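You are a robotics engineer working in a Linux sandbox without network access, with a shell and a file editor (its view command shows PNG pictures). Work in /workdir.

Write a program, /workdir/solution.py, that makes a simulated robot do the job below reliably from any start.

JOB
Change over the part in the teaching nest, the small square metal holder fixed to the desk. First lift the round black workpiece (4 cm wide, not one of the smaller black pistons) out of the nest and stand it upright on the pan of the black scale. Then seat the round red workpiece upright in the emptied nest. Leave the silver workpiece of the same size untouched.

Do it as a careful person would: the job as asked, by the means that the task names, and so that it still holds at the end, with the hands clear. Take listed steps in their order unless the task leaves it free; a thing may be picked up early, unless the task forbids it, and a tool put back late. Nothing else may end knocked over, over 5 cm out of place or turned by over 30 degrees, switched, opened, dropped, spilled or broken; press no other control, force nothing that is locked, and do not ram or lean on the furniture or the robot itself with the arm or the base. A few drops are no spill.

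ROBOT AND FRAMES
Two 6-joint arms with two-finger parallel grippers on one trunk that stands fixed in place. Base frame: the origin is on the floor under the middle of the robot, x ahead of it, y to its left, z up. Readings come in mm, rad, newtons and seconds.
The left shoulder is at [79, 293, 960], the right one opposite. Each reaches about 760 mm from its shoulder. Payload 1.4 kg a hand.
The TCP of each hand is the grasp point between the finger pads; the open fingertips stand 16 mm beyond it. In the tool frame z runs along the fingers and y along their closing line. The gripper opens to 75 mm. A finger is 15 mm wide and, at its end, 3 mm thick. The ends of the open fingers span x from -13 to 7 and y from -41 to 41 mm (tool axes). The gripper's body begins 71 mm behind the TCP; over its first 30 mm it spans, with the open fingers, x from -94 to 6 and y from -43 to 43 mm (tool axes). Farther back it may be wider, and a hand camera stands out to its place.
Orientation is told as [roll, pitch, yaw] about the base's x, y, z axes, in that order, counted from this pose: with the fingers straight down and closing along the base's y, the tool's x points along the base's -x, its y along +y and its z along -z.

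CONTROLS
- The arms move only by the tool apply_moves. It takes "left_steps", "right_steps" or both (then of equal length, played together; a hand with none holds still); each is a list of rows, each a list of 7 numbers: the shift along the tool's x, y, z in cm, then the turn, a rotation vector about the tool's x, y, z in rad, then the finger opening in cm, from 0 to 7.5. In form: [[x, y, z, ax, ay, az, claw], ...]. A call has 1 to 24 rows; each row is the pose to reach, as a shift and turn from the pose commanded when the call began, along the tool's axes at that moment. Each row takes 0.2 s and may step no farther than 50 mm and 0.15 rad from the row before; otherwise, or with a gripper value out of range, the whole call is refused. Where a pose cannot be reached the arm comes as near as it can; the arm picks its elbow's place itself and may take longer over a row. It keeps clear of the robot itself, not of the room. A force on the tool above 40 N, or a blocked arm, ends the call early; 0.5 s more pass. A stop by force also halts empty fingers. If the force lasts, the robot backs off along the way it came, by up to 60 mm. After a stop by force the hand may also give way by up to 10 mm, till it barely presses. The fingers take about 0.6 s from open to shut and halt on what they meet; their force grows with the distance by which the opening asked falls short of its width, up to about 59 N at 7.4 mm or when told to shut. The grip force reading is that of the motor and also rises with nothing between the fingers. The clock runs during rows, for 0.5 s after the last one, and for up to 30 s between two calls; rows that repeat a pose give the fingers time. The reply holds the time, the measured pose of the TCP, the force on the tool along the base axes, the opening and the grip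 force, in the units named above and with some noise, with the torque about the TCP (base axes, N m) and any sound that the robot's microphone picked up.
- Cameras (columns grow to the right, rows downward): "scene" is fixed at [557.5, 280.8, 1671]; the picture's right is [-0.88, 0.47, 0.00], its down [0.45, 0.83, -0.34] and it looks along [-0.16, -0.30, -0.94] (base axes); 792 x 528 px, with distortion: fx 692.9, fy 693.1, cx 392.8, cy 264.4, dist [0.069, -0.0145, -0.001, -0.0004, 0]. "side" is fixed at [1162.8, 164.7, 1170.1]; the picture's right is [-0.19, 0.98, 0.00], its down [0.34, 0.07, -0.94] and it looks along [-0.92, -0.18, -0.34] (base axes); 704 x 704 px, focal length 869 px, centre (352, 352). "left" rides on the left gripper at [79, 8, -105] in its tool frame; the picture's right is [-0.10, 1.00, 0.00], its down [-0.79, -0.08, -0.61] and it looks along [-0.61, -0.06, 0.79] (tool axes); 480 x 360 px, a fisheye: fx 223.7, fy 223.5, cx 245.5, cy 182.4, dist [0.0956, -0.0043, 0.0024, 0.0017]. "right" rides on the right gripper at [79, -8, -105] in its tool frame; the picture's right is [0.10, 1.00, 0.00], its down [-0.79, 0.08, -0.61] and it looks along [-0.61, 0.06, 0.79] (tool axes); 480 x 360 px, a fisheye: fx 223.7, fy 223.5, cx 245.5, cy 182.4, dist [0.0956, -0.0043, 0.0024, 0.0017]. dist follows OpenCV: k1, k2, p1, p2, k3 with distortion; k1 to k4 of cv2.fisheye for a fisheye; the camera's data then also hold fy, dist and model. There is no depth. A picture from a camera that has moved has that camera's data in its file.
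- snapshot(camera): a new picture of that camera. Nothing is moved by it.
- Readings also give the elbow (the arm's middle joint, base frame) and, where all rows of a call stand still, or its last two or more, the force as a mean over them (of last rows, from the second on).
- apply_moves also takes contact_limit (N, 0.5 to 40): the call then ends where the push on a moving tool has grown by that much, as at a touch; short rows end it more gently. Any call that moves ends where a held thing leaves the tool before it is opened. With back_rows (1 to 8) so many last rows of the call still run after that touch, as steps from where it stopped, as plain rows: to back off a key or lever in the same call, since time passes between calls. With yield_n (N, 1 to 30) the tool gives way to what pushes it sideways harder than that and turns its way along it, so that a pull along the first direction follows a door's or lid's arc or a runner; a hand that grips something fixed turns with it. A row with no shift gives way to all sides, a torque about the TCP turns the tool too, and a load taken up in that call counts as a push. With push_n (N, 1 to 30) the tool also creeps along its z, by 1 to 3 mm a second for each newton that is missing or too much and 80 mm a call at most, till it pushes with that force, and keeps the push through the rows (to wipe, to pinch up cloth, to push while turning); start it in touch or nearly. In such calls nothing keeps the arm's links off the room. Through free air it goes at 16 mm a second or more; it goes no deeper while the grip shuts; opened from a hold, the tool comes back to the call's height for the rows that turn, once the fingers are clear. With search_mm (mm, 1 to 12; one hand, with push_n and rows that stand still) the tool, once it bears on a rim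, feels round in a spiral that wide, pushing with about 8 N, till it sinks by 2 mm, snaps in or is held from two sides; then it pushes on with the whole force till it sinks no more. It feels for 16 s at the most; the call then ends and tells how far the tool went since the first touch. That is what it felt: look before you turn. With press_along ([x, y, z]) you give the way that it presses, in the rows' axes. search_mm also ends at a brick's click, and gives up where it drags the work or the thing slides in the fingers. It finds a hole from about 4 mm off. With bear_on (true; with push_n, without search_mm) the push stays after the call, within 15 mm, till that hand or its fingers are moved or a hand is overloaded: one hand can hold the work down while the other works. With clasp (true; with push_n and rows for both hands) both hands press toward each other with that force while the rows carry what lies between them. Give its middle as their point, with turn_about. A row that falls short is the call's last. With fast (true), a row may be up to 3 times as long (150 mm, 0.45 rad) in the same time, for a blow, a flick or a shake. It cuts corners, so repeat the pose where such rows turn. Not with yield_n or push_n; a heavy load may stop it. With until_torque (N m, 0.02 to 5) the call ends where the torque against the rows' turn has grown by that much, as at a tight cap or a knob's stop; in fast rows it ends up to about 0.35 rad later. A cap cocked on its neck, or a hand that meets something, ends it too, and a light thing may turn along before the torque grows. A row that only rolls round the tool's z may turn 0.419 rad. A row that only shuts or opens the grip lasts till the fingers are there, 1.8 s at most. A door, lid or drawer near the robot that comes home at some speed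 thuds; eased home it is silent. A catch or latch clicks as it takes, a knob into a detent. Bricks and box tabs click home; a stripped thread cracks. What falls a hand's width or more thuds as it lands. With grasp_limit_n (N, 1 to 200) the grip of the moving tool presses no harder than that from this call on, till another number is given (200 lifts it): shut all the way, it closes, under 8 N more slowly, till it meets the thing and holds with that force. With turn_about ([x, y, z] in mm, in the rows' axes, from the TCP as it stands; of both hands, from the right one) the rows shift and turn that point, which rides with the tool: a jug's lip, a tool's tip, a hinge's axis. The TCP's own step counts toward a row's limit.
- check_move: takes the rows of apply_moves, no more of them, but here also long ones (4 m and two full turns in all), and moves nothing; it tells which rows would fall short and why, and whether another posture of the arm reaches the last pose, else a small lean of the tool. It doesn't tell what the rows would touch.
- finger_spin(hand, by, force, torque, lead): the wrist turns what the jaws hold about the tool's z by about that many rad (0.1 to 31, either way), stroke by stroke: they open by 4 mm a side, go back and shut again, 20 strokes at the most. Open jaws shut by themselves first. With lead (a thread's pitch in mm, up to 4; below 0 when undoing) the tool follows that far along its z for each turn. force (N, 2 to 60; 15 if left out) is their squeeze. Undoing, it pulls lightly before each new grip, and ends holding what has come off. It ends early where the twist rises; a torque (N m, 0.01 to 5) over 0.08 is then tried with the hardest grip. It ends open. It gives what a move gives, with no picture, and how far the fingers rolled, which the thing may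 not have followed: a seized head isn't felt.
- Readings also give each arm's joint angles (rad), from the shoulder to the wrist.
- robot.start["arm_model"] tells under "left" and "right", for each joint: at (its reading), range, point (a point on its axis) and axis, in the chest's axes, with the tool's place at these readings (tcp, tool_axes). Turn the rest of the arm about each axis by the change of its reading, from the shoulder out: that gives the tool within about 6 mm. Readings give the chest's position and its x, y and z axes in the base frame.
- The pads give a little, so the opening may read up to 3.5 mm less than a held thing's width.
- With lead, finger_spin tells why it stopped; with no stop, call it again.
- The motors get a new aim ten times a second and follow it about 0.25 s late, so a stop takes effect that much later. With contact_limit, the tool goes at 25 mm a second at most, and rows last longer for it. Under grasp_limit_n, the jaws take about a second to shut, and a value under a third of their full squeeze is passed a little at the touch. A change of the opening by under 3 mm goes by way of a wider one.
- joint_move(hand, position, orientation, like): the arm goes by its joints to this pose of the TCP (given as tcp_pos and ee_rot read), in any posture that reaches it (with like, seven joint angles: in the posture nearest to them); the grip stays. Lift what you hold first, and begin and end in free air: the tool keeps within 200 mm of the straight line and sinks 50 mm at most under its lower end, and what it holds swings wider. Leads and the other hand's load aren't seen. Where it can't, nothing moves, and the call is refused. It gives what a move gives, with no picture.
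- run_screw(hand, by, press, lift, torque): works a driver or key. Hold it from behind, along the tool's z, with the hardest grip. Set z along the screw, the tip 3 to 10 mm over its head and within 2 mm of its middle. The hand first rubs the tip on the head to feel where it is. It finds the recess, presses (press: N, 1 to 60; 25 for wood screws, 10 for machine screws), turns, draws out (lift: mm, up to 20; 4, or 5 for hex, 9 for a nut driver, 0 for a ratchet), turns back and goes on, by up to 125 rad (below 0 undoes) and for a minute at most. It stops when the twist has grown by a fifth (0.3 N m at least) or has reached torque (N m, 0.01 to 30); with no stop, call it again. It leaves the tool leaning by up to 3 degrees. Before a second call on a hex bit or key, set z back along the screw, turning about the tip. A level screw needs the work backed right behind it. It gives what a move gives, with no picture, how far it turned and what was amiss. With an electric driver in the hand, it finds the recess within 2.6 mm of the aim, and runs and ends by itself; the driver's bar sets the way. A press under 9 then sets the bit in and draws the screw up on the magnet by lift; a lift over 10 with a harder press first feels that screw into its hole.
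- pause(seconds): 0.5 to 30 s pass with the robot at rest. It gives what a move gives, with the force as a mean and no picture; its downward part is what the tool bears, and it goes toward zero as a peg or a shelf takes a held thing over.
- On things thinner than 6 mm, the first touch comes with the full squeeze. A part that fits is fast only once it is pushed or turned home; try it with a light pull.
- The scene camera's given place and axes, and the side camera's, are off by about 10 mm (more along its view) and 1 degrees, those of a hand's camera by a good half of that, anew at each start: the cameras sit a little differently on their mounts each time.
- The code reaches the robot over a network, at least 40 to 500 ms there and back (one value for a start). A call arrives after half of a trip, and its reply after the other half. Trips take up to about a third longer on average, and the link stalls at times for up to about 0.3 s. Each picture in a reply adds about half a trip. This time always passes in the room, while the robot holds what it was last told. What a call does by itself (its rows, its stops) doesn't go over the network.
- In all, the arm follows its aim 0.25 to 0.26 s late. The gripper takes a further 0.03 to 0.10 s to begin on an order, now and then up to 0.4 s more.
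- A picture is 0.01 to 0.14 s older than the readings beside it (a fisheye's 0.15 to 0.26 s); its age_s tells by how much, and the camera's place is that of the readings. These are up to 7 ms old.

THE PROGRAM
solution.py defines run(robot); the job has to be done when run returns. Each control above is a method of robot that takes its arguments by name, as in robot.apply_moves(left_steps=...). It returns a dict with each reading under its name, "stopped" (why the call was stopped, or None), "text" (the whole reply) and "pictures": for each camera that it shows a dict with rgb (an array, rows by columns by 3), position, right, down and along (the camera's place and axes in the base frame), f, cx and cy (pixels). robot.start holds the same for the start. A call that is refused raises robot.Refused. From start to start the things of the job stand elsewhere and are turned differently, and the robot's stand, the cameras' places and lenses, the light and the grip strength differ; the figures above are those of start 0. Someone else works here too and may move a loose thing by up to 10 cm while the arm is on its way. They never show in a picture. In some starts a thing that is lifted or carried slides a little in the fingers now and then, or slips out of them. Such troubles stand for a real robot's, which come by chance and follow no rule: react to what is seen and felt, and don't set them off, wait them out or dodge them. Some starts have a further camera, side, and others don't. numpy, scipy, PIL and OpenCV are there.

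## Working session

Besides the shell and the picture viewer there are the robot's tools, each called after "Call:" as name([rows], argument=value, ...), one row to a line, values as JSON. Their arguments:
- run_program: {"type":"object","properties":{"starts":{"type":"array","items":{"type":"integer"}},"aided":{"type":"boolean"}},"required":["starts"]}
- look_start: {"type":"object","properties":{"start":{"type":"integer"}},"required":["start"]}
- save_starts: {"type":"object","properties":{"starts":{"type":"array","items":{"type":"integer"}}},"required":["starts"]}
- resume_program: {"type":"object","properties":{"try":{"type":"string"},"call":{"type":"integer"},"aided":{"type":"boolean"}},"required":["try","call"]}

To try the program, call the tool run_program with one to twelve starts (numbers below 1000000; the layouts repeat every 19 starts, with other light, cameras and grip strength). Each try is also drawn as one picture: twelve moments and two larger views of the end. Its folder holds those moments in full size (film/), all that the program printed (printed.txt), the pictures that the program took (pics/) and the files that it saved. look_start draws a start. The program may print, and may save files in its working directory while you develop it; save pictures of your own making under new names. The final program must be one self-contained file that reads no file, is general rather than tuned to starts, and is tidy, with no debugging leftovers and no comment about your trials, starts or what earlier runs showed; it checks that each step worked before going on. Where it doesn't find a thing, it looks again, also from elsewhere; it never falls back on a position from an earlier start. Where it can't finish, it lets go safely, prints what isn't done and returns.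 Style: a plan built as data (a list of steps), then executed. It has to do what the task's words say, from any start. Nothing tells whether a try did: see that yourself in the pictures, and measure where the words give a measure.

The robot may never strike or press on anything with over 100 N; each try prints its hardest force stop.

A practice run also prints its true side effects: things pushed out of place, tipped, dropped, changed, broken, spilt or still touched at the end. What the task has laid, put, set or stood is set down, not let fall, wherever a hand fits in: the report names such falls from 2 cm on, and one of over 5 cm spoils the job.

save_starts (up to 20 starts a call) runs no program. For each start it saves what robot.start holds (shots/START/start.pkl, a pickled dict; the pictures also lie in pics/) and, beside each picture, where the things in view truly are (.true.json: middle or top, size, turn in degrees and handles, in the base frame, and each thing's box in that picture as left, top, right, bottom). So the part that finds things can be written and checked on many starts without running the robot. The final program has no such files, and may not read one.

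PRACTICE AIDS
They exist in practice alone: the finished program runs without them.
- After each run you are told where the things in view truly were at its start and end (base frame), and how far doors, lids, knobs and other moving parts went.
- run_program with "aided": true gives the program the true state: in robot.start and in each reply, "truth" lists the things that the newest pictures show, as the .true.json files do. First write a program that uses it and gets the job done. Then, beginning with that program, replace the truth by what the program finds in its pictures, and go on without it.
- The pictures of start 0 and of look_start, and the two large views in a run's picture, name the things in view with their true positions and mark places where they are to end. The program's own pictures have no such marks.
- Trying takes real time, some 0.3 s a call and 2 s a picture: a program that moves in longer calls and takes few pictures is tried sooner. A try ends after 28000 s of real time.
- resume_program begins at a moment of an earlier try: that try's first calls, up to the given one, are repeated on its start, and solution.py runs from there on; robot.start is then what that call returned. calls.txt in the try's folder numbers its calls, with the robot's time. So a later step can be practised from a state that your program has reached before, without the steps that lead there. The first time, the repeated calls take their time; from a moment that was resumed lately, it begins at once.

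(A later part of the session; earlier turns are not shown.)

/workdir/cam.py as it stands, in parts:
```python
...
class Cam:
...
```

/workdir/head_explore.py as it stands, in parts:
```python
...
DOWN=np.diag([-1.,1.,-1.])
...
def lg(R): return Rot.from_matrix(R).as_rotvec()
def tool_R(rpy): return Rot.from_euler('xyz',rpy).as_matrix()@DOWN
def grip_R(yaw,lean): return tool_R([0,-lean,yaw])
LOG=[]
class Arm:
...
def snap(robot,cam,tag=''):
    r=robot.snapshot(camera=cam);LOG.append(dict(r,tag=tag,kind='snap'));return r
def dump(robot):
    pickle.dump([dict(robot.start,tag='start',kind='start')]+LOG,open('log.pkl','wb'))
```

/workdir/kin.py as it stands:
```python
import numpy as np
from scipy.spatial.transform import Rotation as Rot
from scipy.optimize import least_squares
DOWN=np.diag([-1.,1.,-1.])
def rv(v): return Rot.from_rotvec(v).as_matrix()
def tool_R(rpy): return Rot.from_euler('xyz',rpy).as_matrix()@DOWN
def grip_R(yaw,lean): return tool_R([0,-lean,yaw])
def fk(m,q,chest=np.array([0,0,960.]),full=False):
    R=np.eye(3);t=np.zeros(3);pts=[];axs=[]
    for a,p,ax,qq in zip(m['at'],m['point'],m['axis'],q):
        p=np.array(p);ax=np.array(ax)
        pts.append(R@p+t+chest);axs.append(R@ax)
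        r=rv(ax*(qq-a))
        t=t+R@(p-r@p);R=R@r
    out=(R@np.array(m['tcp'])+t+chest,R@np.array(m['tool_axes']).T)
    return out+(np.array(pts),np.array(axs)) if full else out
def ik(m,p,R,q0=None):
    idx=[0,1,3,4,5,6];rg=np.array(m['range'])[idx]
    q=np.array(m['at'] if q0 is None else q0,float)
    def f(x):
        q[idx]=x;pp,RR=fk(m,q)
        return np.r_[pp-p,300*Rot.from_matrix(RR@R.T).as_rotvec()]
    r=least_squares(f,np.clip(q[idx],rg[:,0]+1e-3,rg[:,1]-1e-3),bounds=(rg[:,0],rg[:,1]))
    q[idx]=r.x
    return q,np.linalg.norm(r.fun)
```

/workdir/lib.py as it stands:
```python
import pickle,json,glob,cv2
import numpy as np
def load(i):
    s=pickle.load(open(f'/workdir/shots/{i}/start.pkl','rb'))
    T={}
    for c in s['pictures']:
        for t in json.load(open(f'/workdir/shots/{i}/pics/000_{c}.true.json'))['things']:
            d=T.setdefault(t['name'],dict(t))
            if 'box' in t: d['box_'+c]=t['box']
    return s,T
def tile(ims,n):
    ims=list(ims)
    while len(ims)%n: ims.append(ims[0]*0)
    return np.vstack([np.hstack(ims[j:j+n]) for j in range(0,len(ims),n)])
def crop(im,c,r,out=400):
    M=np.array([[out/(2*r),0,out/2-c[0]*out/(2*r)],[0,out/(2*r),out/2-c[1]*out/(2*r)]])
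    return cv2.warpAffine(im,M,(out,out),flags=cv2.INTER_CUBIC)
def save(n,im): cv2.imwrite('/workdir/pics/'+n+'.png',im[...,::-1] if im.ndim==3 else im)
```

View /workdir/pics/a.png

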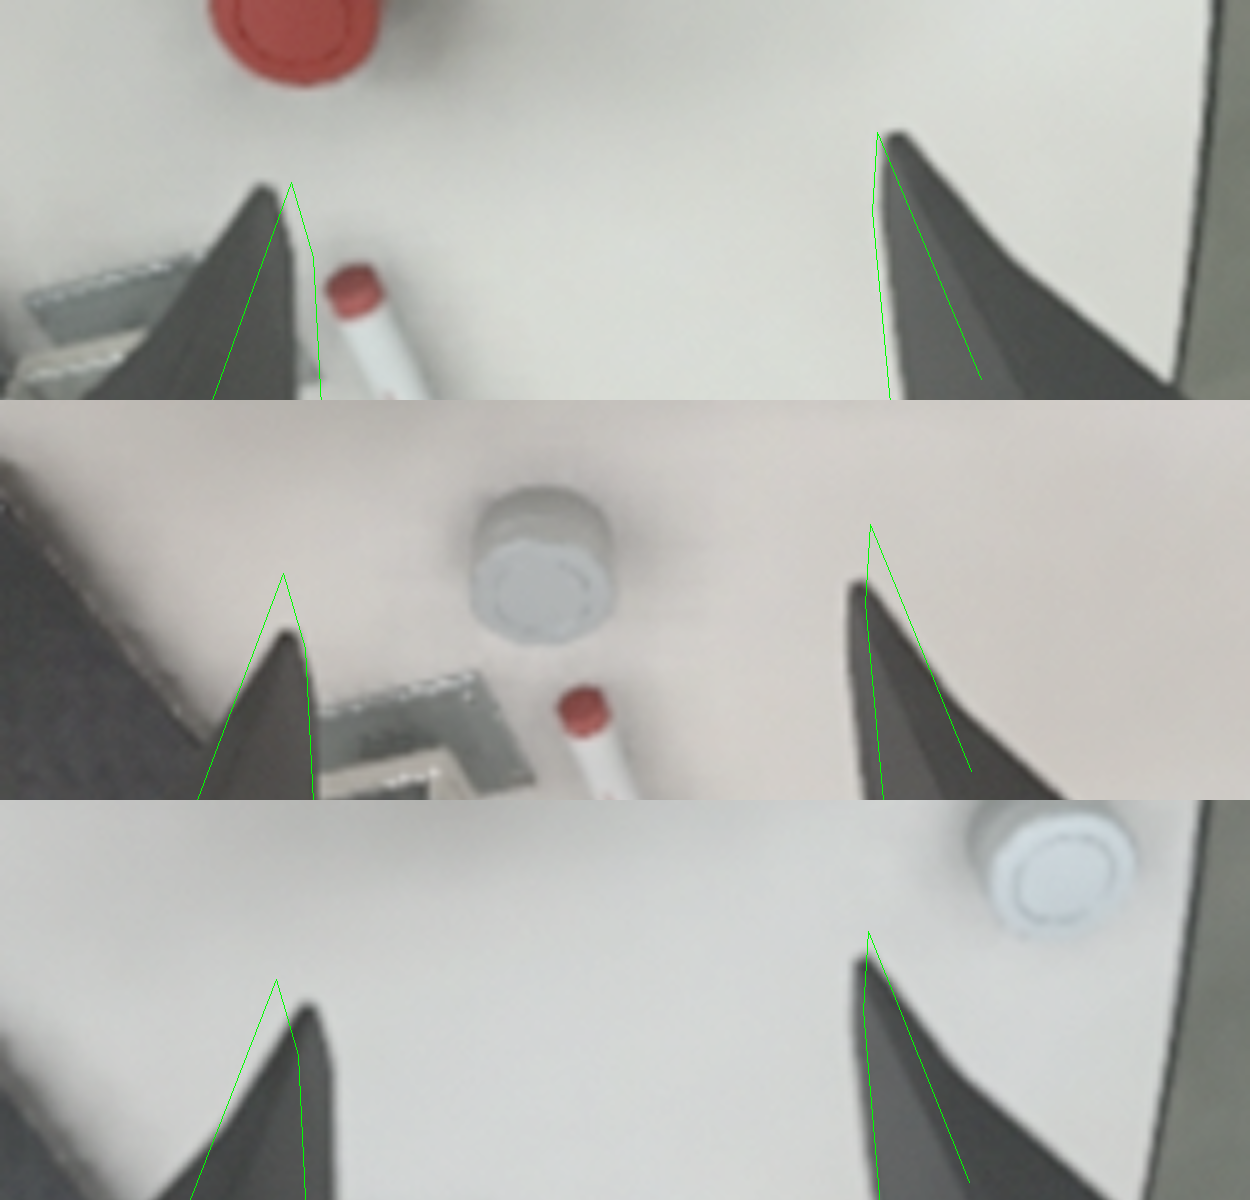

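```bash
mkdir -p /workdir/src; cd /workdir; cat > src/a_geometry.py <<'E'
def turn(vector):
    return Rotation.from_rotvec(vector).as_matrix()


def turn_vector(matrix):
    return Rotation.from_matrix(matrix).as_rotvec()


def heading(yaw):
    return np.array([np.cos(yaw), np.sin(yaw), 0.0])


def tool_axes(roll_pitch_yaw):
    return Rotation.from_euler("xyz", roll_pitch_yaw).as_matrix() @ FINGERS_DOWN


def leaning(yaw, lean):
    """Tool axes with a level closing line and the fingers leant forward from straight down."""
    return tool_axes([0.0, -lean, yaw])


def line(a, b, step):
    """Evenly spaced points between two corners, without the corners themselves."""
    a, b = np.asarray(a, float), np.asarray(b, float)
    count = max(3, int(round(np.linalg.norm(b - a) / step)))
    return a + np.outer((np.arange(count) + 1.0) / (count + 1), b - a)


def circle(radius, z=0.0, count=48):
    angle = np.linspace(0, 2 * np.pi, count, endpoint=False)
    return np.c_[radius * np.cos(angle), radius * np.sin(angle), np.full(count, float(z))]


def sample(image, pixels):
    """Bilinear look-up at an array of (column, row) places."""
    flat = np.float32(pixels).reshape(len(pixels), -1, 2)
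    values = cv2.remap(image, flat, None, cv2.INTER_LINEAR, borderMode=cv2.BORDER_REPLICATE)
    return values.reshape(pixels.shape[:-1] + image.shape[2:])


class Picture:
    """A picture with its lens and its camera's given place."""

    def __init__(self, data):
        self.rgb = np.float32(data["rgb"])
        self.size = np.array(self.rgb.shape[1::-1])
        self.position = np.array(data["position"], float)
        self.axes = Rotation.from_matrix(np.array([data["right"], data["down"], data["along"]]).T).as_matrix()
        self.focal = np.array([data["f"], data.get("fy", data["f"])])
        self.centre = np.array([data["cx"], data["cy"]])
        self.dist = np.array(data.get("dist", np.zeros(5)), float)
        self.fisheye = data.get("model") == "fisheye"
        self.rgb *= 200.0 / np.percentile(self.rgb.reshape(-1, 3), 93, axis=0).astype(np.float32)
        self.grey = self.rgb.mean(axis=2)
        self.bright = self.rgb.max(axis=2)
        self.redness = self.rgb[..., 0] - self.rgb[..., 1:].max(axis=2) - np.abs(self.rgb[..., 1] - self.rgb[..., 2])

    def pixels(self, seen):
        """Pixels of points given in the camera's own frame."""
        k = self.dist
        if self.fisheye:
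            off = np.hypot(seen[..., 0], seen[..., 1]) + 1e-9
            angle = np.arctan2(off, seen[..., 2])
            bent = angle * np.polyval([k[3], k[2], k[1], k[0], 1.0], angle ** 2)
            return seen[..., :2] * (bent / off)[..., None] * self.focal + self.centre
        depth = np.maximum(seen[..., 2], 1.0)
        x, y = np.clip(seen[..., 0] / depth, -1.2, 1.2), np.clip(seen[..., 1] / depth, -1.2, 1.2)
        r2 = x * x + y * y
        gain = 1 + r2 * (k[0] + r2 * (k[1] + r2 * k[4]))
        return np.stack([x * gain + 2 * k[2] * x * y + k[3] * (r2 + 2 * x * x),
                         y * gain + 2 * k[3] * x * y + k[2] * (r2 + 2 * y * y)], -1) * self.focal + self.centre

    def project(self, points):
        return self.pixels((np.asarray(points, float) - self.position) @ self.axes)

    def shows(self, pixels, margin=3):
        return np.all((pixels > margin) & (pixels < self.size - 1 - margin), axis=-1)


class Edges:
    """Chains of points along a thing's edges, as they fall in a picture.

    Each chain is (pixels, image, inside, visible). With a pixel as inside, the image has to
    brighten away from that pixel; with None, a step of either sign counts.
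    """

    def __init__(self, chains):
        self.chains = chains
        self.pixels = np.vstack([chain[0] for chain in chains])

    def profiles(self, offsets):
        """Normals, visibility, and the edge strength at the offsets along each normal."""
        normals, visible, strength = [], [], []
        for pixels, image, inside, seen in self.chains:
            normal = np.gradient(pixels, axis=0)[:, ::-1] * [1, -1]
            normal /= np.linalg.norm(normal, axis=1, keepdims=True) + 1e-9
            if inside is not None:
                normal *= np.sign(np.sum(normal * (pixels - inside), axis=1, keepdims=True))
            at = pixels[:, None] + offsets(normal)
            step = sample(image, at + 0.7 * normal[:, None]) - sample(image, at - 0.7 * normal[:, None])
            step = ndimage.gaussian_filter1d(step, 1.0, axis=0, mode="nearest")
            normals.append(normal)
            visible.append(np.broadcast_to(seen, len(pixels)))
            strength.append(np.abs(step) if inside is None else np.maximum(step, 0))
        return np.vstack(normals), np.concatenate(visible), np.vstack(strength)

    def best_shift(self, reach):
        """The shift in the picture that lays the chains best on its edges, and its score."""
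        span = np.arange(-reach, reach + 0.1, 1.0)
        shifts = np.stack(np.meshgrid(span, span), -1).reshape(-1, 2)
        _, visible, strength = self.profiles(lambda normal: shifts[None])
        if visible.sum() < 10:
            return np.zeros(2), 0.0
        score = (strength / (strength + CLEAR_EDGE))[visible].mean(axis=0)
        return shifts[score.argmax()], score.max()

    def nearest(self, spread):
        """For each point: its normal, the distance along it to an edge, and the trust in that."""
        span = np.arange(-2.5 * spread - 1, 2.5 * spread + 1.1, 0.25)
        normals, visible, strength = self.profiles(lambda normal: span[None, :, None] * normal[:, None])
        strength = ndimage.gaussian_filter1d(strength, 1.5, axis=1, mode="nearest")
        before, here, after = strength[:, :-2], strength[:, 1:-1], strength[:, 2:]
        worth = ((here > before) & (here >= after)) * here ** 2 / (here ** 2 + CLEAR_EDGE ** 2)
        pick = (np.arange(len(here)), np.argmax(worth * np.exp(-0.5 * (span[1:-1] / spread) ** 2), axis=1))
        bend = np.minimum(before[pick] - 2 * here[pick] + after[pick], -1e-6)
        distance = span[1:-1][pick[1]] + 0.125 * np.clip((before[pick] - after[pick]) / bend, -1, 1)
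        return normals, distance, worth[pick] * visible, visible


def slopes(draw, values, spread):
    """How the drawn pixels move with each value, per unit of that value's spread."""
    base = draw(values, False).pixels
    return np.stack([(draw(values + 0.01 * change, False).pixels - base) / 0.01 for change in np.diag(spread)], -1)


def fit_edges(draw, guess, spread, reach=0, variants=((),)):
    """Adjust the values that draw() takes till its edges lie on those of the picture.

    spread is how far each value may be off. With a reach in pixels, the edges are first sought that
    far around, from the guess as changed by each variant: (index, change) pairs.
    Returns the values and the share of the visible edges that found their match.
    """
    guess, spread = np.array(guess, float), np.array(spread, float)
    starts = []
    for variant in variants:
        values, score = guess.copy(), 0.0
        for index, change in variant:
            values[index] += change
        for span in (reach, 4) if reach else ():
            shift, score = draw(values, True).best_shift(span)
            rows = slopes(draw, values, spread)
            rows, wanted = rows.reshape(-1, len(values)), np.tile(shift, len(rows))
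            values += spread * np.linalg.solve(rows.T @ rows + np.eye(len(values)) * 30, rows.T @ wanted)
        starts.append((score, values))
    results = []
    for _, values in sorted(starts, key=lambda start: -start[0])[:3]:
        for width in (2.0, 1.5, 1.2, 1.0, 0.8, 0.8):
            normals, distance, trust, visible = draw(values, True).nearest(width)
            rows = np.einsum("nk,nkv->nv", normals, slopes(draw, values, spread))
            change = np.zeros(len(values))
            for _ in range(4):
                weight = trust / (1 + ((distance - rows @ change) / (0.5 * width)) ** 2)
                change = np.linalg.solve(rows.T @ (rows * weight[:, None]) + np.eye(len(values)),
                                         rows.T @ (weight * distance) - (values - guess) / spread)
            values = values + spread * change
        matched = trust * np.exp(-0.5 * ((distance - rows @ change) / 0.7) ** 2)
        results.append((values, matched.sum() / max(visible.sum(), 20)))
    return max(results, key=lambda result: result[1])
E
cat > dev0.py <<'E'
from lib import *
import cv2, numpy as np
from scipy import ndimage
from scipy.spatial.transform import Rotation
np.set_printoptions(precision=2,suppress=True,linewidth=170)
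FINGERS_DOWN=np.diag([-1.,1.,-1.]);CLEAR_EDGE=8.0
exec(open('/workdir/src/a_geometry.py').read())
def show(pic,edges,c,r,o=500,flip=True):
    im=crop(np.uint8(np.clip(pic.rgb/220,0,1)**.7*255),c,r,o).copy()
    for px,_,_,vis in edges.chains:
        for p in px[np.broadcast_to(vis,len(px))]: cv2.circle(im,tuple(np.int32(((p-c)*o/2/r+o/2)*8)),8,(0,255,0),-1,cv2.LINE_AA,3)
    return im[::-1,::-1].copy() if flip else im
E
cat > fing.py <<'E'
from dev0 import *
from scipy.optimize import least_squares
# shape: outer y at z=14, 0, -10 ; inner x at end, inner y at end, inner y far, tip z
def finger_draw(pics,Rm,free):
    def draw(v,vis):
        s=v[6:] if free else SH
        ch=[]
        for pic,gap in pics:
            pj=lambda P:pic.pixels((np.asarray(P,float)-v[:3])@(turn(v[3:6])@Rm))
            for sg in(-1,1):
                q=lambda x,y,z:(x,sg*(gap/2+y),z)
                ins=pj(q(2,2,2))
                for a,b,st in [(q(7,s[0],15),q(7,s[1],-8),1.5),(q(7,s[2],15.5),q(-5,s[3],16),2),(q(-5,s[3],16),q(-25,s[4],-5),2),(q(7,.3,16),q(7,2.3,16),.4)]:
                    ch.append((pj(line(a,b,st)),pic.bright,ins,True))
        return Edges(ch)
    return draw
SH=np.array([2.8,7.5,0,0,0])
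def mount(L,free=False):
    s=L[0];p=Picture(s['pictures']['left']);R=tool_axes(s['left_ee_rot']);t=R.T@(p.position-s['left_tcp_pos']);Rm=R.T@p.axes
    pics=[(Picture(r['pictures']['left']),[x for x in L[:i] if x['kind']!='snap'][-1]['left_finger_gap']) for i,r in enumerate(L) if r['tag']=='cal']
    d=finger_draw(pics,Rm,False)
    v,sc=fit_edges(d,np.r_[t,0,0,0],[6,6,6,.002,.002,.002],25)
    if free:
        d=finger_draw(pics,Rm,True);v,sc=fit_edges(d,np.r_[v,SH],[6,6,6,.008,.008,.008]+[1]*5)
    else: v,sc=fit_edges(d,v,[6,6,6,.008,.008,.008])
    return v,sc,t,Rm,d,pics
if __name__=='__main__':
    ims=[]
    for st in (0,2,3,8,13,15):
        L=pickle.load(open(f'runs/004_start{st}/log.pkl','rb'))
        v,sc,t,Rm,d,pics=mount(L,True)
        print(st,t,v[:3]-t,np.degrees(v[3:6]),v[6:],round(sc,2))
        e=d(v,True);e.chains=e.chains[:8]
        if st in(0,3): ims+=[show(pics[0][0],e,e.chains[k][0][1]+[0,15],25,400) for k in(3,7)]
    save('a',tile(ims,4))
E
python3 fing.py
```

```text
Traceback (most recent call last):
  File "/workdir/fing.py", line 31, in <module>
    v,sc,t,Rm,d,pics=mount(L,True)
                     ~~~~~^^^^^^^^
  File "/workdir/fing.py", line 24, in mount
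    d=finger_draw(pics,Rm,True);v,sc=fit_edges(d,np.r_[v,SH],[6,6,6,.008,.008,.008]+[1]*5)
                                     ~~~~~~~~~^^^^^^^^^^^^^^^^^^^^^^^^^^^^^^^^^^^^^^^^^^^^
  File "<string>", line 159, in fit_edges
  File "<string>", line 133, in slopes
ValueError: operands could not be broadcast together with shapes (168,2) (164,2) 
```

View /workdir/pics/a.png

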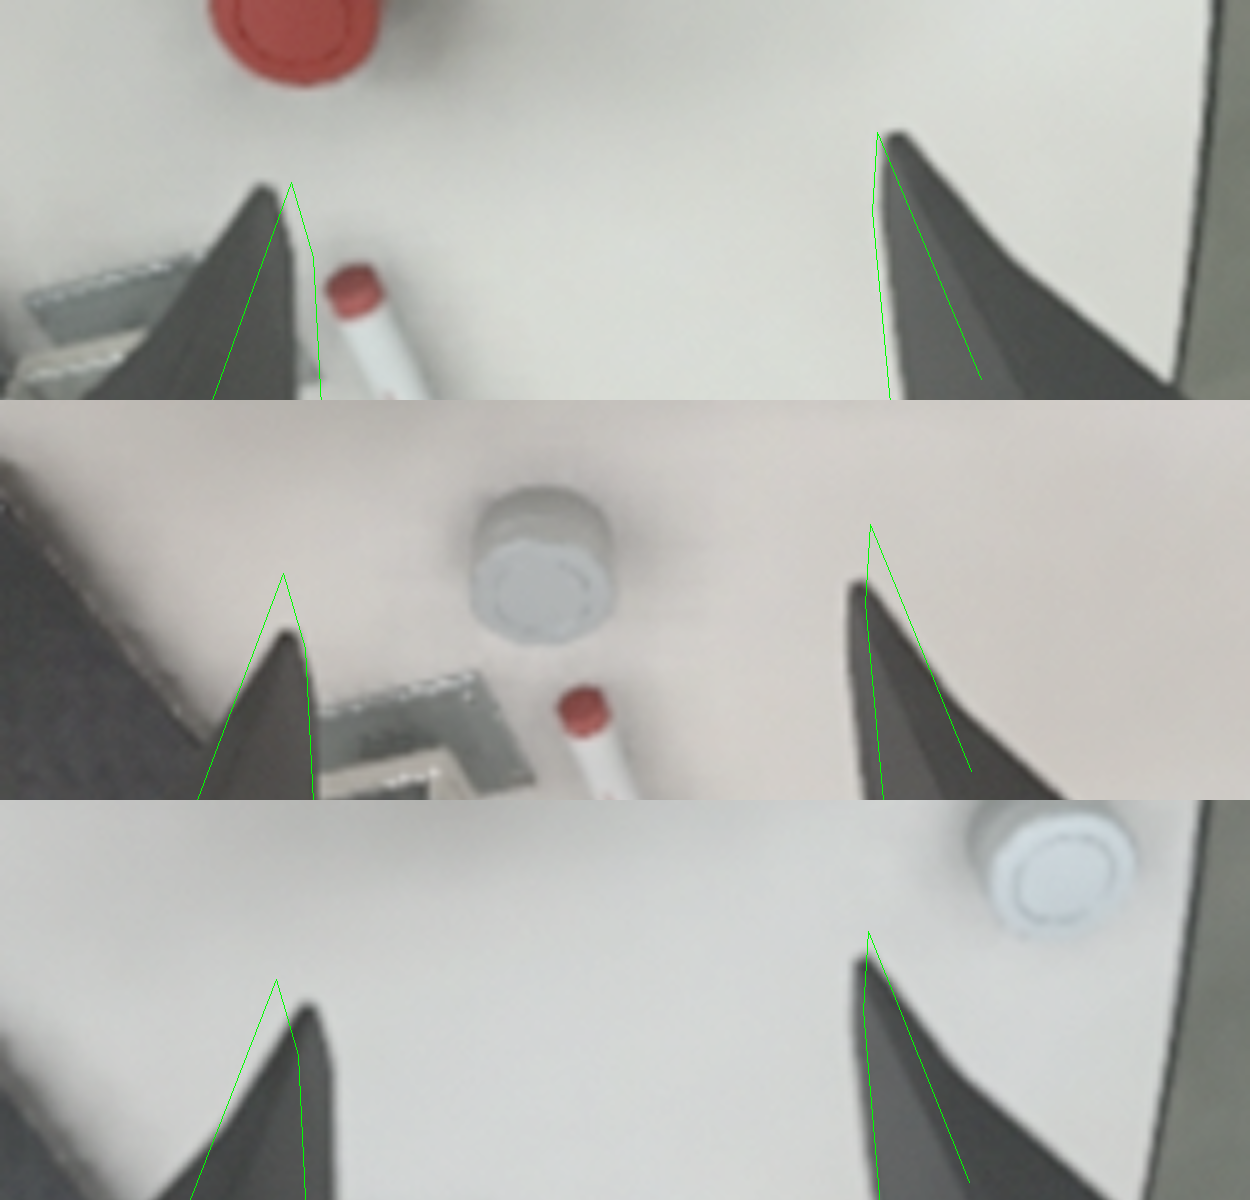

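```bash
cd /workdir; python3 - <<'E'
s=open('src/a_geometry.py').read()
s=s.replace('def line(a, b, step):','def line(a, b, count):').replace('    count = max(3, int(round(np.linalg.norm(b - a) / step)))\n','')
open('src/a_geometry.py','w').write(s)
s=open('fing.py').read()
s=s.replace('-8),1.5)','-8),14)').replace('16),2),(q(-5','16),5),(q(-5').replace('-5),2)','-5),12)').replace(',.4)]',',4)]')
s=s.replace("    save('a'","""    L=pickle.load(open(f'runs/002_start0/log.pkl','rb'));L[2]['tag']=L[4]['tag']='cal'
    v,sc,t,Rm,d,pics=mount(L,True);print(t,v[:3]-t,np.degrees(v[3:6]),v[6:],round(sc,2))
    save('a'""")
open('fing.py','w').write(s)
E
time python3 fing.py
```

```text
0 [  79.2     7.29 -104.82] [-2.78 -0.47  4.7 ] [-0.16 -0.02 -0.06] [ 2.79  7.07 -0.18  0.12  0.74] 0.97
2 [  79.37    7.41 -104.94] [-0.84 -1.15 -0.01] [ 0.09 -0.03 -0.12] [ 2.46  6.64 -0.39 -0.1   0.53] 0.97
3 [  78.79    7.7  -105.13] [10.01  1.65 -3.52] [-0.16 -0.02  0.15] [ 2.79  7.   -0.15  0.05  0.67] 0.92
8 [  78.92    8.3  -105.17] [ 2.08  1.07 -2.54] [-0.07 -0.03  0.09] [3.18 7.16 0.26 0.55 1.07] 0.96
13 [  78.98    7.95 -104.73] [ 5.24 -2.59 -0.63] [ 0.06 -0.02 -0.1 ] [ 2.87  6.99 -0.26  0.01  0.65] 0.98
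15 [  77.63    7.81 -103.72] [ 10.83  -0.63 -10.13] [-0.27 -0.03 -0.  ] [ 2.67  6.88 -0.12  0.11  0.73] 0.97
[  79.2     7.29 -104.82] [-2.64 -0.5   4.48] [-0.15 -0.01 -0.1 ] [ 2.89  7.17 -0.06  0.2   0.78] 0.97
real	0m1.778s
user	0m1.810s
sys	0m0.129s
```

```bash
cd /workdir; sed -i 's/SH=np.array(\[2.8,7.5,0,0,0\])/SH=np.array([2.85,7.05,-.1,.15,.75])/' fing.py; cat > nestcal.py <<'E'
from fing import *
import sys
def hidden(P,eye,boxes,cyls):
    d=eye-P;h=np.zeros(len(P),bool)
    for lo,hi in boxes:
        a=(np.array(lo)+.3-P)/d;b=(np.array(hi)-.3-P)/d
        h|=np.maximum(np.minimum(a,b).max(1),0)<np.minimum(np.maximum(a,b).min(1),1)
    t=np.linspace(0,.6,60)[:,None,None]
    for foot,H in cyls:
        Q=P+t*d-foot
        h|=((np.hypot(Q[...,0],Q[...,1])<21.5)&(Q[...,2]>0)&(Q[...,2]<H+1.5)).any(0)
    return h
D0=np.array([29,29,3,12,8,28.5,40,3,0,0])
def nest_model(D):
    ax,ay,w,h,f,px,py,pt,fz,rr=D
    boxes=[((-ax,-ay,-f),(ax,ay,fz)),((-ax,ay-w,-1),(ax,ay,h)),((-ax,-ay,-1),(ax,-ay+w,h)),((ax-w,-ay,-1),(ax,ay,h)),((-px,-py,-38),(px,py,-38+pt)),((-12,-12,-38),(12,12,-f))]
    E=[((-ax,-ay,-f),(-ax,ay,-f),20),((-ax,-ay+w,fz),(-ax,ay-w,fz),20),((ax,-ay,h),(ax,ay,h),14),((ax-w,-ay+w,h),(ax-w,ay-w,h),14),
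       ((-px,-py,-38),(-px,py,-38),26),((px,-py,-38+pt),(px,py,-38+pt),26)]
    for s in(-1,1):
        E+=[((-ax,s*ay,-f),(ax,s*ay,-f),14),((-ax,s*ay,h),(ax,s*ay,h),14),((-ax,s*(ay-w),h),(ax-w,s*(ay-w),h),14),((-ax,s*ay,-f),(-ax,s*ay,h),8),((ax,s*ay,-f),(ax,s*ay,h),8),((-ax,s*(ay-w),0),(-ax,s*(ay-w),h),5),
            ((-px,s*py,-38),(px,s*py,-38),16)]
    E+=[((-px,-py,-38+pt),(px,-py,-38+pt),16)]
    return boxes,E
def cyl_chains(foot,H,eye,pj,img,r=20.):
    e=eye-foot;a0=np.arctan2(e[1],e[0]);da=np.arccos(min(1,r/np.hypot(e[0],e[1])))
    arc=lambda a,b,z,n:foot+np.c_[(r-.3)*np.cos(np.linspace(a,b,n)),(r-.3)*np.sin(np.linspace(a,b,n)),np.full(n,z)]
    C=[arc(a0-da,a0+da,.3,24),arc(a0+da,a0+2*np.pi-da,H-.3,24) if e[2]>H else arc(a0-da,a0+da,H-.3,24)]
    C+=[line(foot+r*heading(a),foot+r*heading(a)+[0,0,H],10) for a in(a0-da,a0+da)]
    return [(pj(c),img,pj(foot+[0,0,H/2]),c) for c in C]
def scale_outline(S):
    hx,hy,rc,zb,zt=S;out=[]
    return hx,hy,rc,zb,zt
S0=np.array([110,85,18,4,17])
def make(pic,mt,Rm,t0,Rm0,T,parts,free=False):
    Rr=pic.axes@Rm0.T;tp=pic.position-Rr@t0
    nest=np.array(T['teaching nest on the desk']['top']);bl=np.array(T['black workpiece']['centre'])-[0,0,11];red=np.array(T['red workpiece']['centre'])-[0,0,12];sc=np.array(T['parts scale']['centre'])-[0,0,9]
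    def draw(v,vis):
        R=turn(v[3:6])@Rr;eye=tp+v[:3]+R@mt;A=R@Rm
        pj=lambda P:pic.pixels((P-eye)@A)
        ok=lambda uv:pic.shows(uv)&(uv[:,1]<150)&(np.linalg.norm(uv-pic.centre,axis=1)<250)
        ch=[];D=v[6:16] if free else D0;S=v[16:] if free else S0
        boxes,E=nest_model(D)
        if 'nest' in parts:
            for a,b,n in E:
                P=line(a,b,n);uv=pj(P+nest)
                ch.append((uv,pic.grey,None,vis and ok(uv)&~hidden(P,eye-nest,boxes,[(bl-nest,22)])))
            for uv,img,ins,P in cyl_chains(bl,22,eye,pj,pic.bright,20+D[9]): ch.append((uv,img,ins,vis and ok(uv)&~hidden(P-nest,eye-nest,boxes,[])))
        if 'red' in parts:
            for uv,img,ins,P in cyl_chains(red,25,eye,pj,-pic.redness): ch.append((uv,img,ins,vis and ok(uv)))
        if 'scale' in parts:
            hx,hy,rc,zb,zt=S
            for a,b,nrm in [((-hx,-hy+20),(-hx,hy-20),(-1,0)),((hx,-hy+20),(hx,hy-20),(1,0)),((-hx+20,hy),(hx-20,hy),(0,1)),((-hx+20,-hy),(hx-20,-hy),(0,-1))]:
                z=zb if np.dot((pic.position-sc)[:2]-a,nrm)>0 else zt
                P=line((*a,z),(*b,z),24)+sc;uv=pj(P)
                ch.append((uv,pic.grey,pj(P-[nrm[0]*10,nrm[1]*10,0]),vis and ok(uv)&~hidden(P-nest,eye-nest,boxes,[])))
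        return Edges(ch)
    return draw,tp,Rr
if __name__=='__main__':
    ims=[];Ds=[]
    for st in (0,2,3,8,13,15):
        L=pickle.load(open(f'runs/004_start{st}/log.pkl','rb'));T={t['name']:t for t in L[0]['truth']}
        v,sc,t0,Rm0,_,_=mount(L);mt=v[:3];Rm=turn(v[3:6])@Rm0;x=np.zeros(6);k=0
        for r in L:
            if r['kind']!='snap': last=r;continue
            if r['tag'] not in('nest','red') or 'left' not in r['pictures']:continue
            pic=Picture(r['pictures']['left']);k+=1
            d,tp,Rr=make(pic,mt,Rm,t0,Rm0,T,[r['tag']])
            x,sc=fit_edges(d,x,[6,6,6,.05,.05,.05],35)
            d,tp,Rr=make(pic,mt,Rm,t0,Rm0,T,['nest','scale','red'])
            x,sc=fit_edges(d,x,[6,6,6,.05,.05,.05]);x,sc=fit_edges(d,x,[6,6,6,.05,.05,.05])
            Y=turn([0,0,np.arctan2(tp[1]-300,tp[0]-60)])
            if st in(0,3,15): print(st,r['tag'],np.round(tp),'off(rad,lat,z)',Y.T@x[:3],'roll,pitch,yaw',np.degrees(Y.T@x[3:]),round(sc,2))
            if k in(2,3,4):
                d2,_,_=make(pic,mt,Rm,t0,Rm0,T,['nest','scale'],True)
                y,sc=fit_edges(d2,np.r_[x,D0,S0],[6,6,6,.05,.05,.05]+[1.5]*9+[.2]+[1,1,1,3,3]);Ds.append(y[6:])
                if k==4 and st in(0,2,3): ims.append(show(pic,d(x,True),np.array([235,85]),85,520))
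    print(np.mean(Ds,0),np.std(Ds,0),sep='\n')
    save('a',tile(ims,3))
E
time python3 nestcal.py
```

```text
0 nest [476.  89. 945.] off(rad,lat,z) [-1.19  5.74 -5.63] roll,pitch,yaw [-0.5   2.19  1.4 ] 0.57
0 nest [537.  59. 898.] off(rad,lat,z) [-4.11  5.29 -2.97] roll,pitch,yaw [-0.2   2.06  1.11] 0.59
0 nest [570.  43. 869.] off(rad,lat,z) [-3.73  5.67 -3.04] roll,pitch,yaw [-0.05  1.85  1.23] 0.54
0 nest [584.  36. 856.] off(rad,lat,z) [-4.05  5.58 -3.53] roll,pitch,yaw [-0.    1.34  1.03] 0.48
0 nest [583.  36. 897.] off(rad,lat,z) [-4.71  5.19 -1.93] roll,pitch,yaw [0.17 2.49 1.75] 0.52
0 red [481. 145. 906.] off(rad,lat,z) [-0.33  3.09 -4.  ] roll,pitch,yaw [-0.59  2.78  1.36] 0.56
0 red [453. 155. 867.] off(rad,lat,z) [-5.51  2.38  0.35] roll,pitch,yaw [-0.    2.66  2.27] 0.75
0 red [465. 151. 838.] off(rad,lat,z) [-5.61  3.05 -0.38] roll,pitch,yaw [-0.16  1.92  2.35] 0.75
0 red [478. 146. 817.] off(rad,lat,z) [-5.2   3.86 -1.08] roll,pitch,yaw [-0.44  1.58  2.32] 0.72
0 red [479. 147. 894.] off(rad,lat,z) [-0.41  3.74 -2.7 ] roll,pitch,yaw [-0.79  3.03  1.34] 0.62
3 nest [520. 131. 942.] off(rad,lat,z) [ 0.07 -4.6   6.95] roll,pitch,yaw [ 0.02 -3.4  -0.49] 0.6
3 nest [582. 107. 896.] off(rad,lat,z) [-3.54 -5.24 10.79] roll,pitch,yaw [ 0.61 -2.92  0.13] 0.63
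3 nest [617.  92. 870.] off(rad,lat,z) [-4.82 -3.   10.38] roll,pitch,yaw [ 0.52 -3.18 -0.37] 0.62
3 nest [634.  86. 858.] off(rad,lat,z) [-5.08 -3.05  9.97] roll,pitch,yaw [ 0.5  -3.23 -0.42] 0.6
3 nest [632.  87. 876.] off(rad,lat,z) [ 2.31 -3.95 35.36] roll,pitch,yaw [ 0.5  -8.3  -1.47] 0.56
3 red [499. 271. 907.] off(rad,lat,z) [-6.36 -1.68 15.63] roll,pitch,yaw [ 0.57 -3.29 -0.99] 0.63
3 red [468. 273. 869.] off(rad,lat,z) [-5.6  -0.42 16.04] roll,pitch,yaw [ 0.07 -2.39 -0.13] 0.77
3 red [484. 272. 842.] off(rad,lat,z) [-5.95 -0.13 15.86] roll,pitch,yaw [-0.1  -2.3  -0.19] 0.77
3 red [493. 271. 817.] off(rad,lat,z) [-7.57 -0.06 13.75] roll,pitch,yaw [-0.11 -3.88  0.02] 0.82
3 red [499. 269. 896.] off(rad,lat,z) [-6.09 -0.12 15.08] roll,pitch,yaw [ 0.45 -3.25 -0.93] 0.66
15 nest [573.  84. 952.] off(rad,lat,z) [-1.51 -1.27  3.04] roll,pitch,yaw [-1.92 -0.08  3.4 ] 0.55
15 nest [634.  59. 894.] off(rad,lat,z) [-5.26  0.44  3.56] roll,pitch,yaw [-2.31  0.25  2.29] 0.58
15 nest [666.  46. 869.] off(rad,lat,z) [-4.13  1.61  2.18] roll,pitch,yaw [-2.65  0.28  2.11] 0.49
15 nest [680.  39. 854.] off(rad,lat,z) [-4.45  2.64  1.79] roll,pitch,yaw [-2.64  0.4   2.19] 0.45
15 nest [677.  41. 874.] off(rad,lat,z) [-4.93  1.63  1.39] roll,pitch,yaw [-2.41  0.03  1.69] 0.53
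15 red [414. 117. 909.] off(rad,lat,z) [-4.47 -1.8   5.74] roll,pitch,yaw [-2.64 -0.05  1.04] 0.61
15 red [386. 132. 870.] off(rad,lat,z) [-11.43   1.15   9.54] roll,pitch,yaw [-3.74  0.04  0.71] 0.63
15 red [399. 126. 837.] off(rad,lat,z) [-8.64  0.18  6.66] roll,pitch,yaw [-3.6  -0.3   0.99] 0.74
15 red [410. 121. 814.] off(rad,lat,z) [-8.65 -0.06  5.56] roll,pitch,yaw [-3.66 -0.39  1.1 ] 0.8
15 red [411. 121. 895.] off(rad,lat,z) [-8.08  1.89  8.18] roll,pitch,yaw [-3.7   0.07  0.91] 0.6
[ 28.    29.53   3.91  10.83   9.08  28.46  40.12   3.61  -0.69  -0.05 109.63  85.4   18.     2.46  16.46]
[0.43 0.33 0.46 0.32 0.28 0.52 0.46 0.25 0.3  0.03 0.18 0.2  0.   0.85 0.44]
real	0m22.275s
user	0m22.356s
sys	0m0.287s
```

View /workdir/pics/a.png

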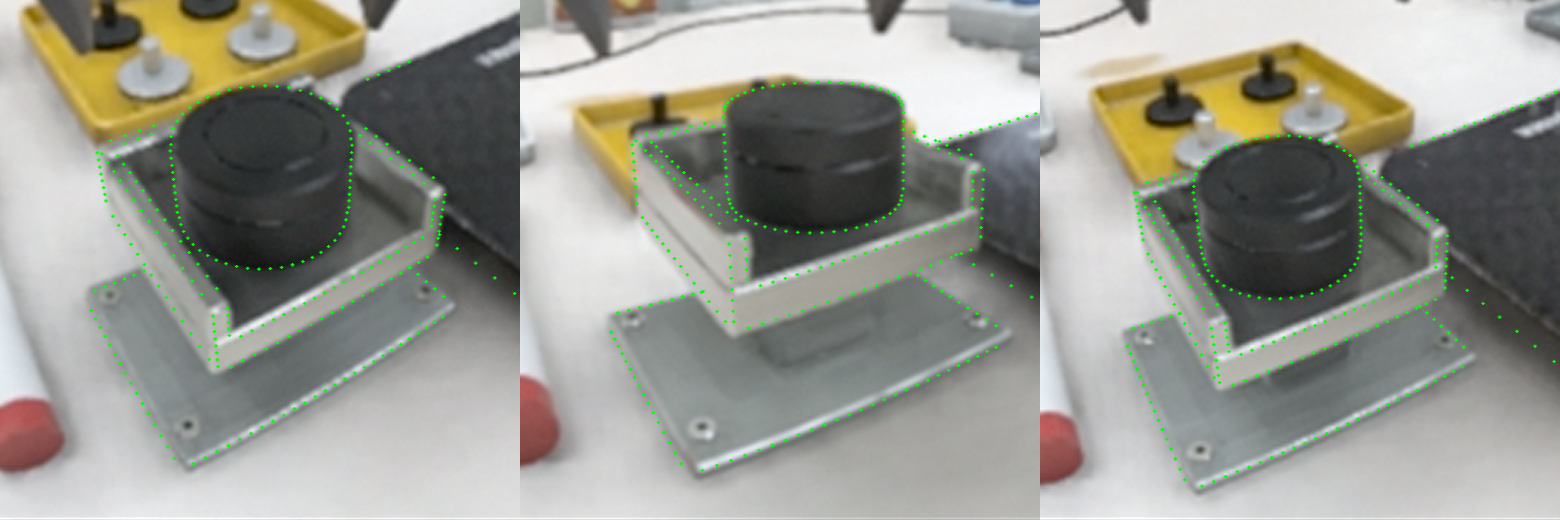

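```bash
cd /workdir; cat head_explore.py | sed "s/^        print(tag,'t'.*$//" > solution.py; sed -n '3p;8,100p' kin.py >> solution.py; cat >> solution.py <<'E'
def run(robot):
    L=Arm(robot,'left');m=robot.start['arm_model']['left']
    def jm(side,p,R):
        r=robot.joint_move(hand=side,position=[float(x) for x in p],orientation=[float(x) for x in Rot.from_matrix(R@DOWN).as_euler('xyz')])
        if side=='left': L.last=r;L.cp=np.array(p,float);L.cR=R;LOG.append(dict(r,tag='jm',cmd=(p,R),kind='move'))
    def path(qs,tag):
        rows=[]
        for q in qs:
            p,R=fk(m,q);R=Rot.from_matrix(R).as_matrix()
            rows.append([float(x) for x in [*(L.cR.T@(p-L.cp)/10),*lg(L.cR.T@R),7.5]])
        r=robot.apply_moves(left_steps=rows);L.cp,L.cR=p,R;L.last=r
        LOG.append(dict(r,tag=tag,cmd=(p,R),kind='move',qc=q))
    try:
        jm('right',[280,-330,1000],grip_R(0,0))
        p=np.array([635,35,870.]);R=grip_R(-.43,np.radians(42))
        jm('left',p,R)
        for i in range(4): LOG.append(dict(robot.pause(seconds=.5),tag='pause',kind='move',cmd=(p,R)))
        for i in range(3): snap(robot,'left','rep')
        q0,_=ik(m,p,R,L.last['left_joint angles']);q0=q0.copy()
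        for name,d in [('j2',[0,1,0,0,0,0,0]),('j3',[0,0,0,1,0,0,0]),('j4',[0,0,0,0,1,0,0]),('j156',[.5,0,0,0,0,.5,.5])]:
            for k in list(range(1,9))+list(range(7,-9,-1))+list(range(-7,1)):
                path([q0+np.array(d)*.004*k],name)
        rng=np.random.default_rng(0)
        for i in range(6):
            q,_=ik(m,p+rng.uniform(-10,10,3),R,q0);q=q.copy()
            A=np.array([.006,.02,0,-.022,.016,.006,.006])
            path([q]*2+[q+A*(1-k/10)*(-1)**k for k in range(11) for _ in range(2)],'dither')
    finally: dump(robot)
E
```

```text
(no output)
```

Call:
run_program(starts=[3,15], aided=true)

```text
start 3: the program ran to its end; ended at 202 s after 143 calls; force stops 0; side effects: none; picture: runs/005_start3/film.png
truly, at the start (base frame, mm): black workpiece middle [635.0, 85.0, 799.0], turned -90.0 degrees; parts scale pan top [598.0, -55.0, 768.0], turned -90.0 degrees; red workpiece middle [502.0, 269.0, 762.0], turned 36.0 degrees; teaching nest on the desk top [635.0, 85.0, 788.0], turned -90.0 degrees; silver workpiece middle [561.0, 162.0, 762.0], turned -53.0 degrees; parts scale tare button middle [494.0, -110.0, 769.0], slid to -0.0 (shut 0.0, open 2.0); parts scale middle [580.0, -55.0, 759.0], turned -90.0 degrees; marker pen middle [690.0, 150.0, 759.0], turned -2.0 degrees
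truly, at the end (base frame, mm): black workpiece middle [635.0, 85.0, 799.0], turned -90.0 degrees; parts scale pan top [598.0, -55.0, 768.0], turned -90.0 degrees; red workpiece middle [502.0, 269.0, 762.0], turned 36.0 degrees; teaching nest on the desk top [635.0, 85.0, 788.0], turned -90.0 degrees; silver workpiece middle [561.0, 162.0, 762.0], turned -53.0 degrees; parts scale middle [580.0, -55.0, 759.0], turned -90.0 degrees; silver piston middle [747.0, 15.0, 764.0], turned -90.0 degrees; silver piston middle [747.0, 65.0, 764.0], turned -90.0 degrees; marker pen middle [690.0, 150.0, 759.0], turned -2.0 degrees; yellow piston tray middle [770.0, 40.0, 758.0], turned -90.0 degrees; black piston middle [793.0, 15.0, 764.0], turned -90.0 degrees; black piston middle [793.0, 65.0, 764.0], turned -90.0 degrees; parts scale tare button middle [494.0, -110.0, 769.0], slid to -0.0 (shut 0.0, open 2.0); white weighing dish middle [825.0, 155.0, 756.0], turned -90.0 degrees; grey workpiece pallet middle [695.0, -250.0, 756.0], turned -90.0 degrees; feed key middle [839.0, -230.0, 784.0], slid to -0.0 (shut 0.0, open 2.0)
truly, parts that move: parts scale tare button slides from 0 (shut) to 2 (open) mm: -0 at the start, -0 to -0 on the way, -0 at the end; swing key slides from 0 (shut) to 2 (open) mm: -0 at the start, -0 to -0 on the way, -0 at the end; feed key slides from 0 (shut) to 2 (open) mm: -0 at the start, -0 to -0 on the way, -0 at the end

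start 15: the program ran to its end; ended at 144 s after 143 calls; force stops 0; side effects: none; picture: runs/005_start15/film.png
truly, at the start (base frame, mm): black workpiece middle [679.0, 31.0, 799.0], turned 13.0 degrees; parts scale pan top [648.0, -105.0, 768.0], turned -90.0 degrees; red workpiece middle [420.0, 115.0, 762.0], turned -15.0 degrees; teaching nest on the desk top [685.0, 35.0, 788.0], turned -90.0 degrees; silver workpiece middle [540.0, 302.0, 762.0], turned 28.0 degrees; parts scale tare button middle [544.0, -160.0, 769.0], slid to -0.0 (shut 0.0, open 2.0); parts scale middle [630.0, -105.0, 759.0], turned -90.0 degrees
truly, at the end (base frame, mm): black workpiece middle [679.0, 31.0, 799.0], turned 13.0 degrees; parts scale pan top [648.0, -105.0, 768.0], turned -90.0 degrees; red workpiece middle [420.0, 115.0, 762.0], turned -15.0 degrees; teaching nest on the desk top [685.0, 35.0, 788.0], turned -90.0 degrees; silver workpiece middle [540.0, 302.0, 762.0], turned 28.0 degrees; marker pen middle [740.0, 100.0, 759.0], turned -2.0 degrees; parts scale middle [630.0, -105.0, 759.0], turned -90.0 degrees; silver piston middle [797.0, 15.0, 764.0], turned -90.0 degrees; silver piston middle [797.0, -35.0, 764.0], turned -90.0 degrees; yellow piston tray middle [820.0, -10.0, 758.0], turned -90.0 degrees; parts scale tare button middle [544.0, -160.0, 769.0], slid to -0.0 (shut 0.0, open 2.0); black piston middle [843.0, 15.0, 764.0], turned -90.0 degrees; black piston middle [843.0, -35.0, 764.0], turned -90.0 degrees; white weighing dish middle [875.0, 105.0, 756.0], turned -90.0 degrees; grey workpiece pallet middle [745.0, -300.0, 756.0], turned -90.0 degrees; feed key middle [889.0, -280.0, 784.0], slid to -0.0 (shut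 0.0, open 2.0)
truly, parts that move: parts scale tare button slides from 0 (shut) to 2 (open) mm: -0 at the start, -0 to -0 on the way, -0 at the end; feed key slides from 0 (shut) to 2 (open) mm: -0 at the start, -0 to -0 on the way, -0 at the end
```

```bash
cd /workdir; python3 - <<'E'
from lib import *
from cam import *
np.set_printoptions(precision=1,suppress=True,linewidth=190)
idx=[0,1,3,4,5,6]
for st in (3,15):
    L=pickle.load(open(f'runs/005_start{st}/log.pkl','rb'));m=L[0]['arm_model']['left']
    for r in L:
        if r['tag'] in('jm','pause'): print(r['tag'],r['left_tcp_pos'],r['left_ee_rot'],r['left_joint angles']);last=r
        if r['tag']=='rep':
            c=Cam(r['pictures']['left']);R=tool_R(last['left_ee_rot']);print('rep',R.T@(c.p-last['left_tcp_pos']),1e3*(R.T@c.R)[0])
    for tag,js in [('j2',[1]),('j3',[3]),('j4',[4]),('j156',[0,5,6])]:
        rs=[r for r in L if r['tag']==tag];q0=rs[-1]['qc']
        for j in js: print(tag,j,' '.join('%d'%round(1e3*(r['left_joint angles'][j]-q0[j])) for r in rs))
    for r in L:
        if r['tag']=='dither': print('dither',1e3*(r['left_joint angles']-r['qc'])[idx],r['left_tcp_pos']-r['cmd'][0],r['left_force'])
E
```

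```text
jm [633.5, 35.9, 876.4] [-0.005, -0.726, -0.422] [0.431, 1.077, 0.0, 0.735, 0.604, 1.573, 0.007]
pause [636.4, 34.1, 879.0] [-0.005, -0.744, -0.423] [0.433, 1.075, 0.0, 0.735, 0.588, 1.573, 0.007]
pause [636.3, 34.2, 878.8] [-0.005, -0.744, -0.423] [0.433, 1.075, 0.0, 0.735, 0.588, 1.573, 0.007]
pause [636.2, 34.2, 878.5] [-0.005, -0.742, -0.423] [0.433, 1.075, 0.0, 0.735, 0.588, 1.573, 0.007]
pause [636.2, 34.2, 878.3] [-0.005, -0.742, -0.423] [0.433, 1.077, 0.0, 0.735, 0.588, 1.573, 0.007]
rep [  79.     7.6 -104.6] [ -97.4 -786.9 -609.4]
rep [  79.1    7.7 -104.6] [ -97.4 -787.  -609.2]
rep [  79.2    7.6 -104.6] [ -97.4 -787.1 -609. ]
j2 1 -7 -7 0 0 -1 9 11 11 18 18 16 18 14 16 16 16 4 6 -1 0 -5 -1 -7 -14 -21 -15 -17 -14 -15 -15 -15 -7
j3 3 3 -12 8 7 10 29 26 29 28 21 12 8 21 17 5 -14 3 -12 -11 -21 -16 -19 -30 -18 -4 -2 -26 -6 -11 -6 -9 12
j4 4 -8 -1 -1 17 15 27 26 20 31 15 26 29 8 12 13 15 17 -2 1 -6 -6 -25 -23 -23 -27 -23 -27 -25 -4 -8 -2 -9
j156 0 1 3 3 4 6 6 10 13 11 10 11 10 8 8 8 6 1 1 -1 -4 -4 -6 -11 -13 -11 -11 -10 -8 -8 -8 -6 -3
j156 5 1 2 2 2 2 2 6 8 6 6 6 6 6 6 6 6 -1 -1 -3 -5 -3 -5 -6 -10 -8 -8 -8 -8 -8 -8 -3 -3
j156 6 2 2 2 2 4 4 9 11 11 11 11 11 11 11 11 11 2 2 1 -1 -1 -3 -4 -10 -10 -10 -10 -10 -10 -10 -4 -1
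dither [-1.5  8.9 -1.7  1.3 -2.8 -0.5] [-0.8  0.4 -4.5] [-1.0, 0.6, -0.4]
dither [-0.1  3.6  6.5 -4.6 -3.1 -1.2] [-0.6  0.3 -3.8] [0.5, 0.5, 0.3]
dither [-1.   5.7  7.  -5.2 -2.   2.3] [-0.8  0.6 -4.9] [4.7, -1.6, 1.0]
dither [ -0.4  11.1 -15.7   6.    1.1   2. ] [ 0.9 -0.7 -1.7] [-1.6, 0.3, 0.2]
dither [ 0.2  0.9 19.  -4.5 -2.6  0.3] [-2.5  1.4 -7.2] [-7.5, 4.0, -1.9]
dither [ -1.    3.3 -12.7   7.8  -3.4   0.8] [ 0.5 -0.7  1.7] [0.7, -0.1, 0.9]
jm [634.3, 37.6, 873.1] [-0.004, -0.73, -0.422] [0.428, 1.072, 0.0, 0.757, 0.583, 1.571, 0.003]
pause [634.3, 37.6, 873.0] [-0.005, -0.73, -0.422] [0.428, 1.072, 0.0, 0.757, 0.581, 1.571, 0.003]
pause [634.4, 37.5, 873.1] [-0.005, -0.73, -0.422] [0.428, 1.072, 0.0, 0.757, 0.581, 1.571, 0.003]
pause [634.5, 37.4, 873.2] [-0.005, -0.731, -0.422] [0.429, 1.072, 0.0, 0.759, 0.579, 1.571, 0.003]
pause [634.5, 37.3, 873.2] [-0.005, -0.731, -0.422] [0.429, 1.072, 0.0, 0.759, 0.579, 1.571, 0.003]
rep [  78.     7.7 -103.5] [ -97.2 -785.8 -610.8]
rep [  78.     7.7 -103.5] [ -97.2 -785.8 -610.8]
rep [  78.     7.7 -103.5] [ -97.3 -785.8 -610.8]
j2 1 -9 -9 -1 -1 3 19 17 26 26 26 26 24 26 24 26 17 19 6 8 10 3 -2 -1 -13 -16 -18 -15 -16 -15 -16 -15 -15
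j3 3 -6 2 23 23 16 18 22 30 29 29 25 22 13 9 -1 -5 -5 -6 -15 -17 -20 -29 -32 -34 -32 -22 -18 -20 -18 -10 -5 -1
j4 4 3 13 8 8 22 19 17 17 31 17 22 17 17 13 13 12 12 -6 -6 -14 -14 -11 -23 -20 -23 -25 -27 -9 -13 -16 -14 -11
j156 0 1 3 3 4 6 8 8 11 11 10 6 8 6 6 4 4 4 1 -3 -4 -4 -6 -8 -10 -10 -10 -10 -8 -6 -6 -4 -4
j156 5 2 2 2 4 4 6 6 8 6 6 6 6 6 6 6 6 6 -1 -1 -1 -1 -3 -5 -6 -6 -6 -6 -6 -5 -5 -5 -5
j156 6 1 1 1 3 3 5 5 7 7 7 7 7 7 7 7 7 5 0 -2 -4 -4 -5 -7 -9 -7 -9 -9 -7 -7 -7 -7 -7
dither [-1.7  4.4 -6.   1.2  0.1 -2.6] [ 0.7  0.3 -0.7] [-1.0, 0.4, -0.4]
dither [-0.2  5.2  2.  -6.6  3.7  2.6] [ 0.3 -0.4 -2.7] [-0.6, 0.5, -0.1]
dither [ 0.9 -0.8 -1.4  1.7 -0.2 -1.8] [-0.2 -0.3 -0.2] [-4.4, 1.9, -0.3]
dither [ -0.5   3.7 -15.1  12.9  -1.1   0.9] [-0.  -0.3  1.5] [-0.9, -0.2, 0.0]
dither [0.1 0.3 0.9 1.3 2.2 1.2] [-0.1  0.  -0.3] [3.0, -1.8, 0.2]
dither [  0.9   0.9 -11.2   7.8  -1.6  -1.3] [ 0.8 -0.9  2.7] [0.8, 0.4, 0.5]
```

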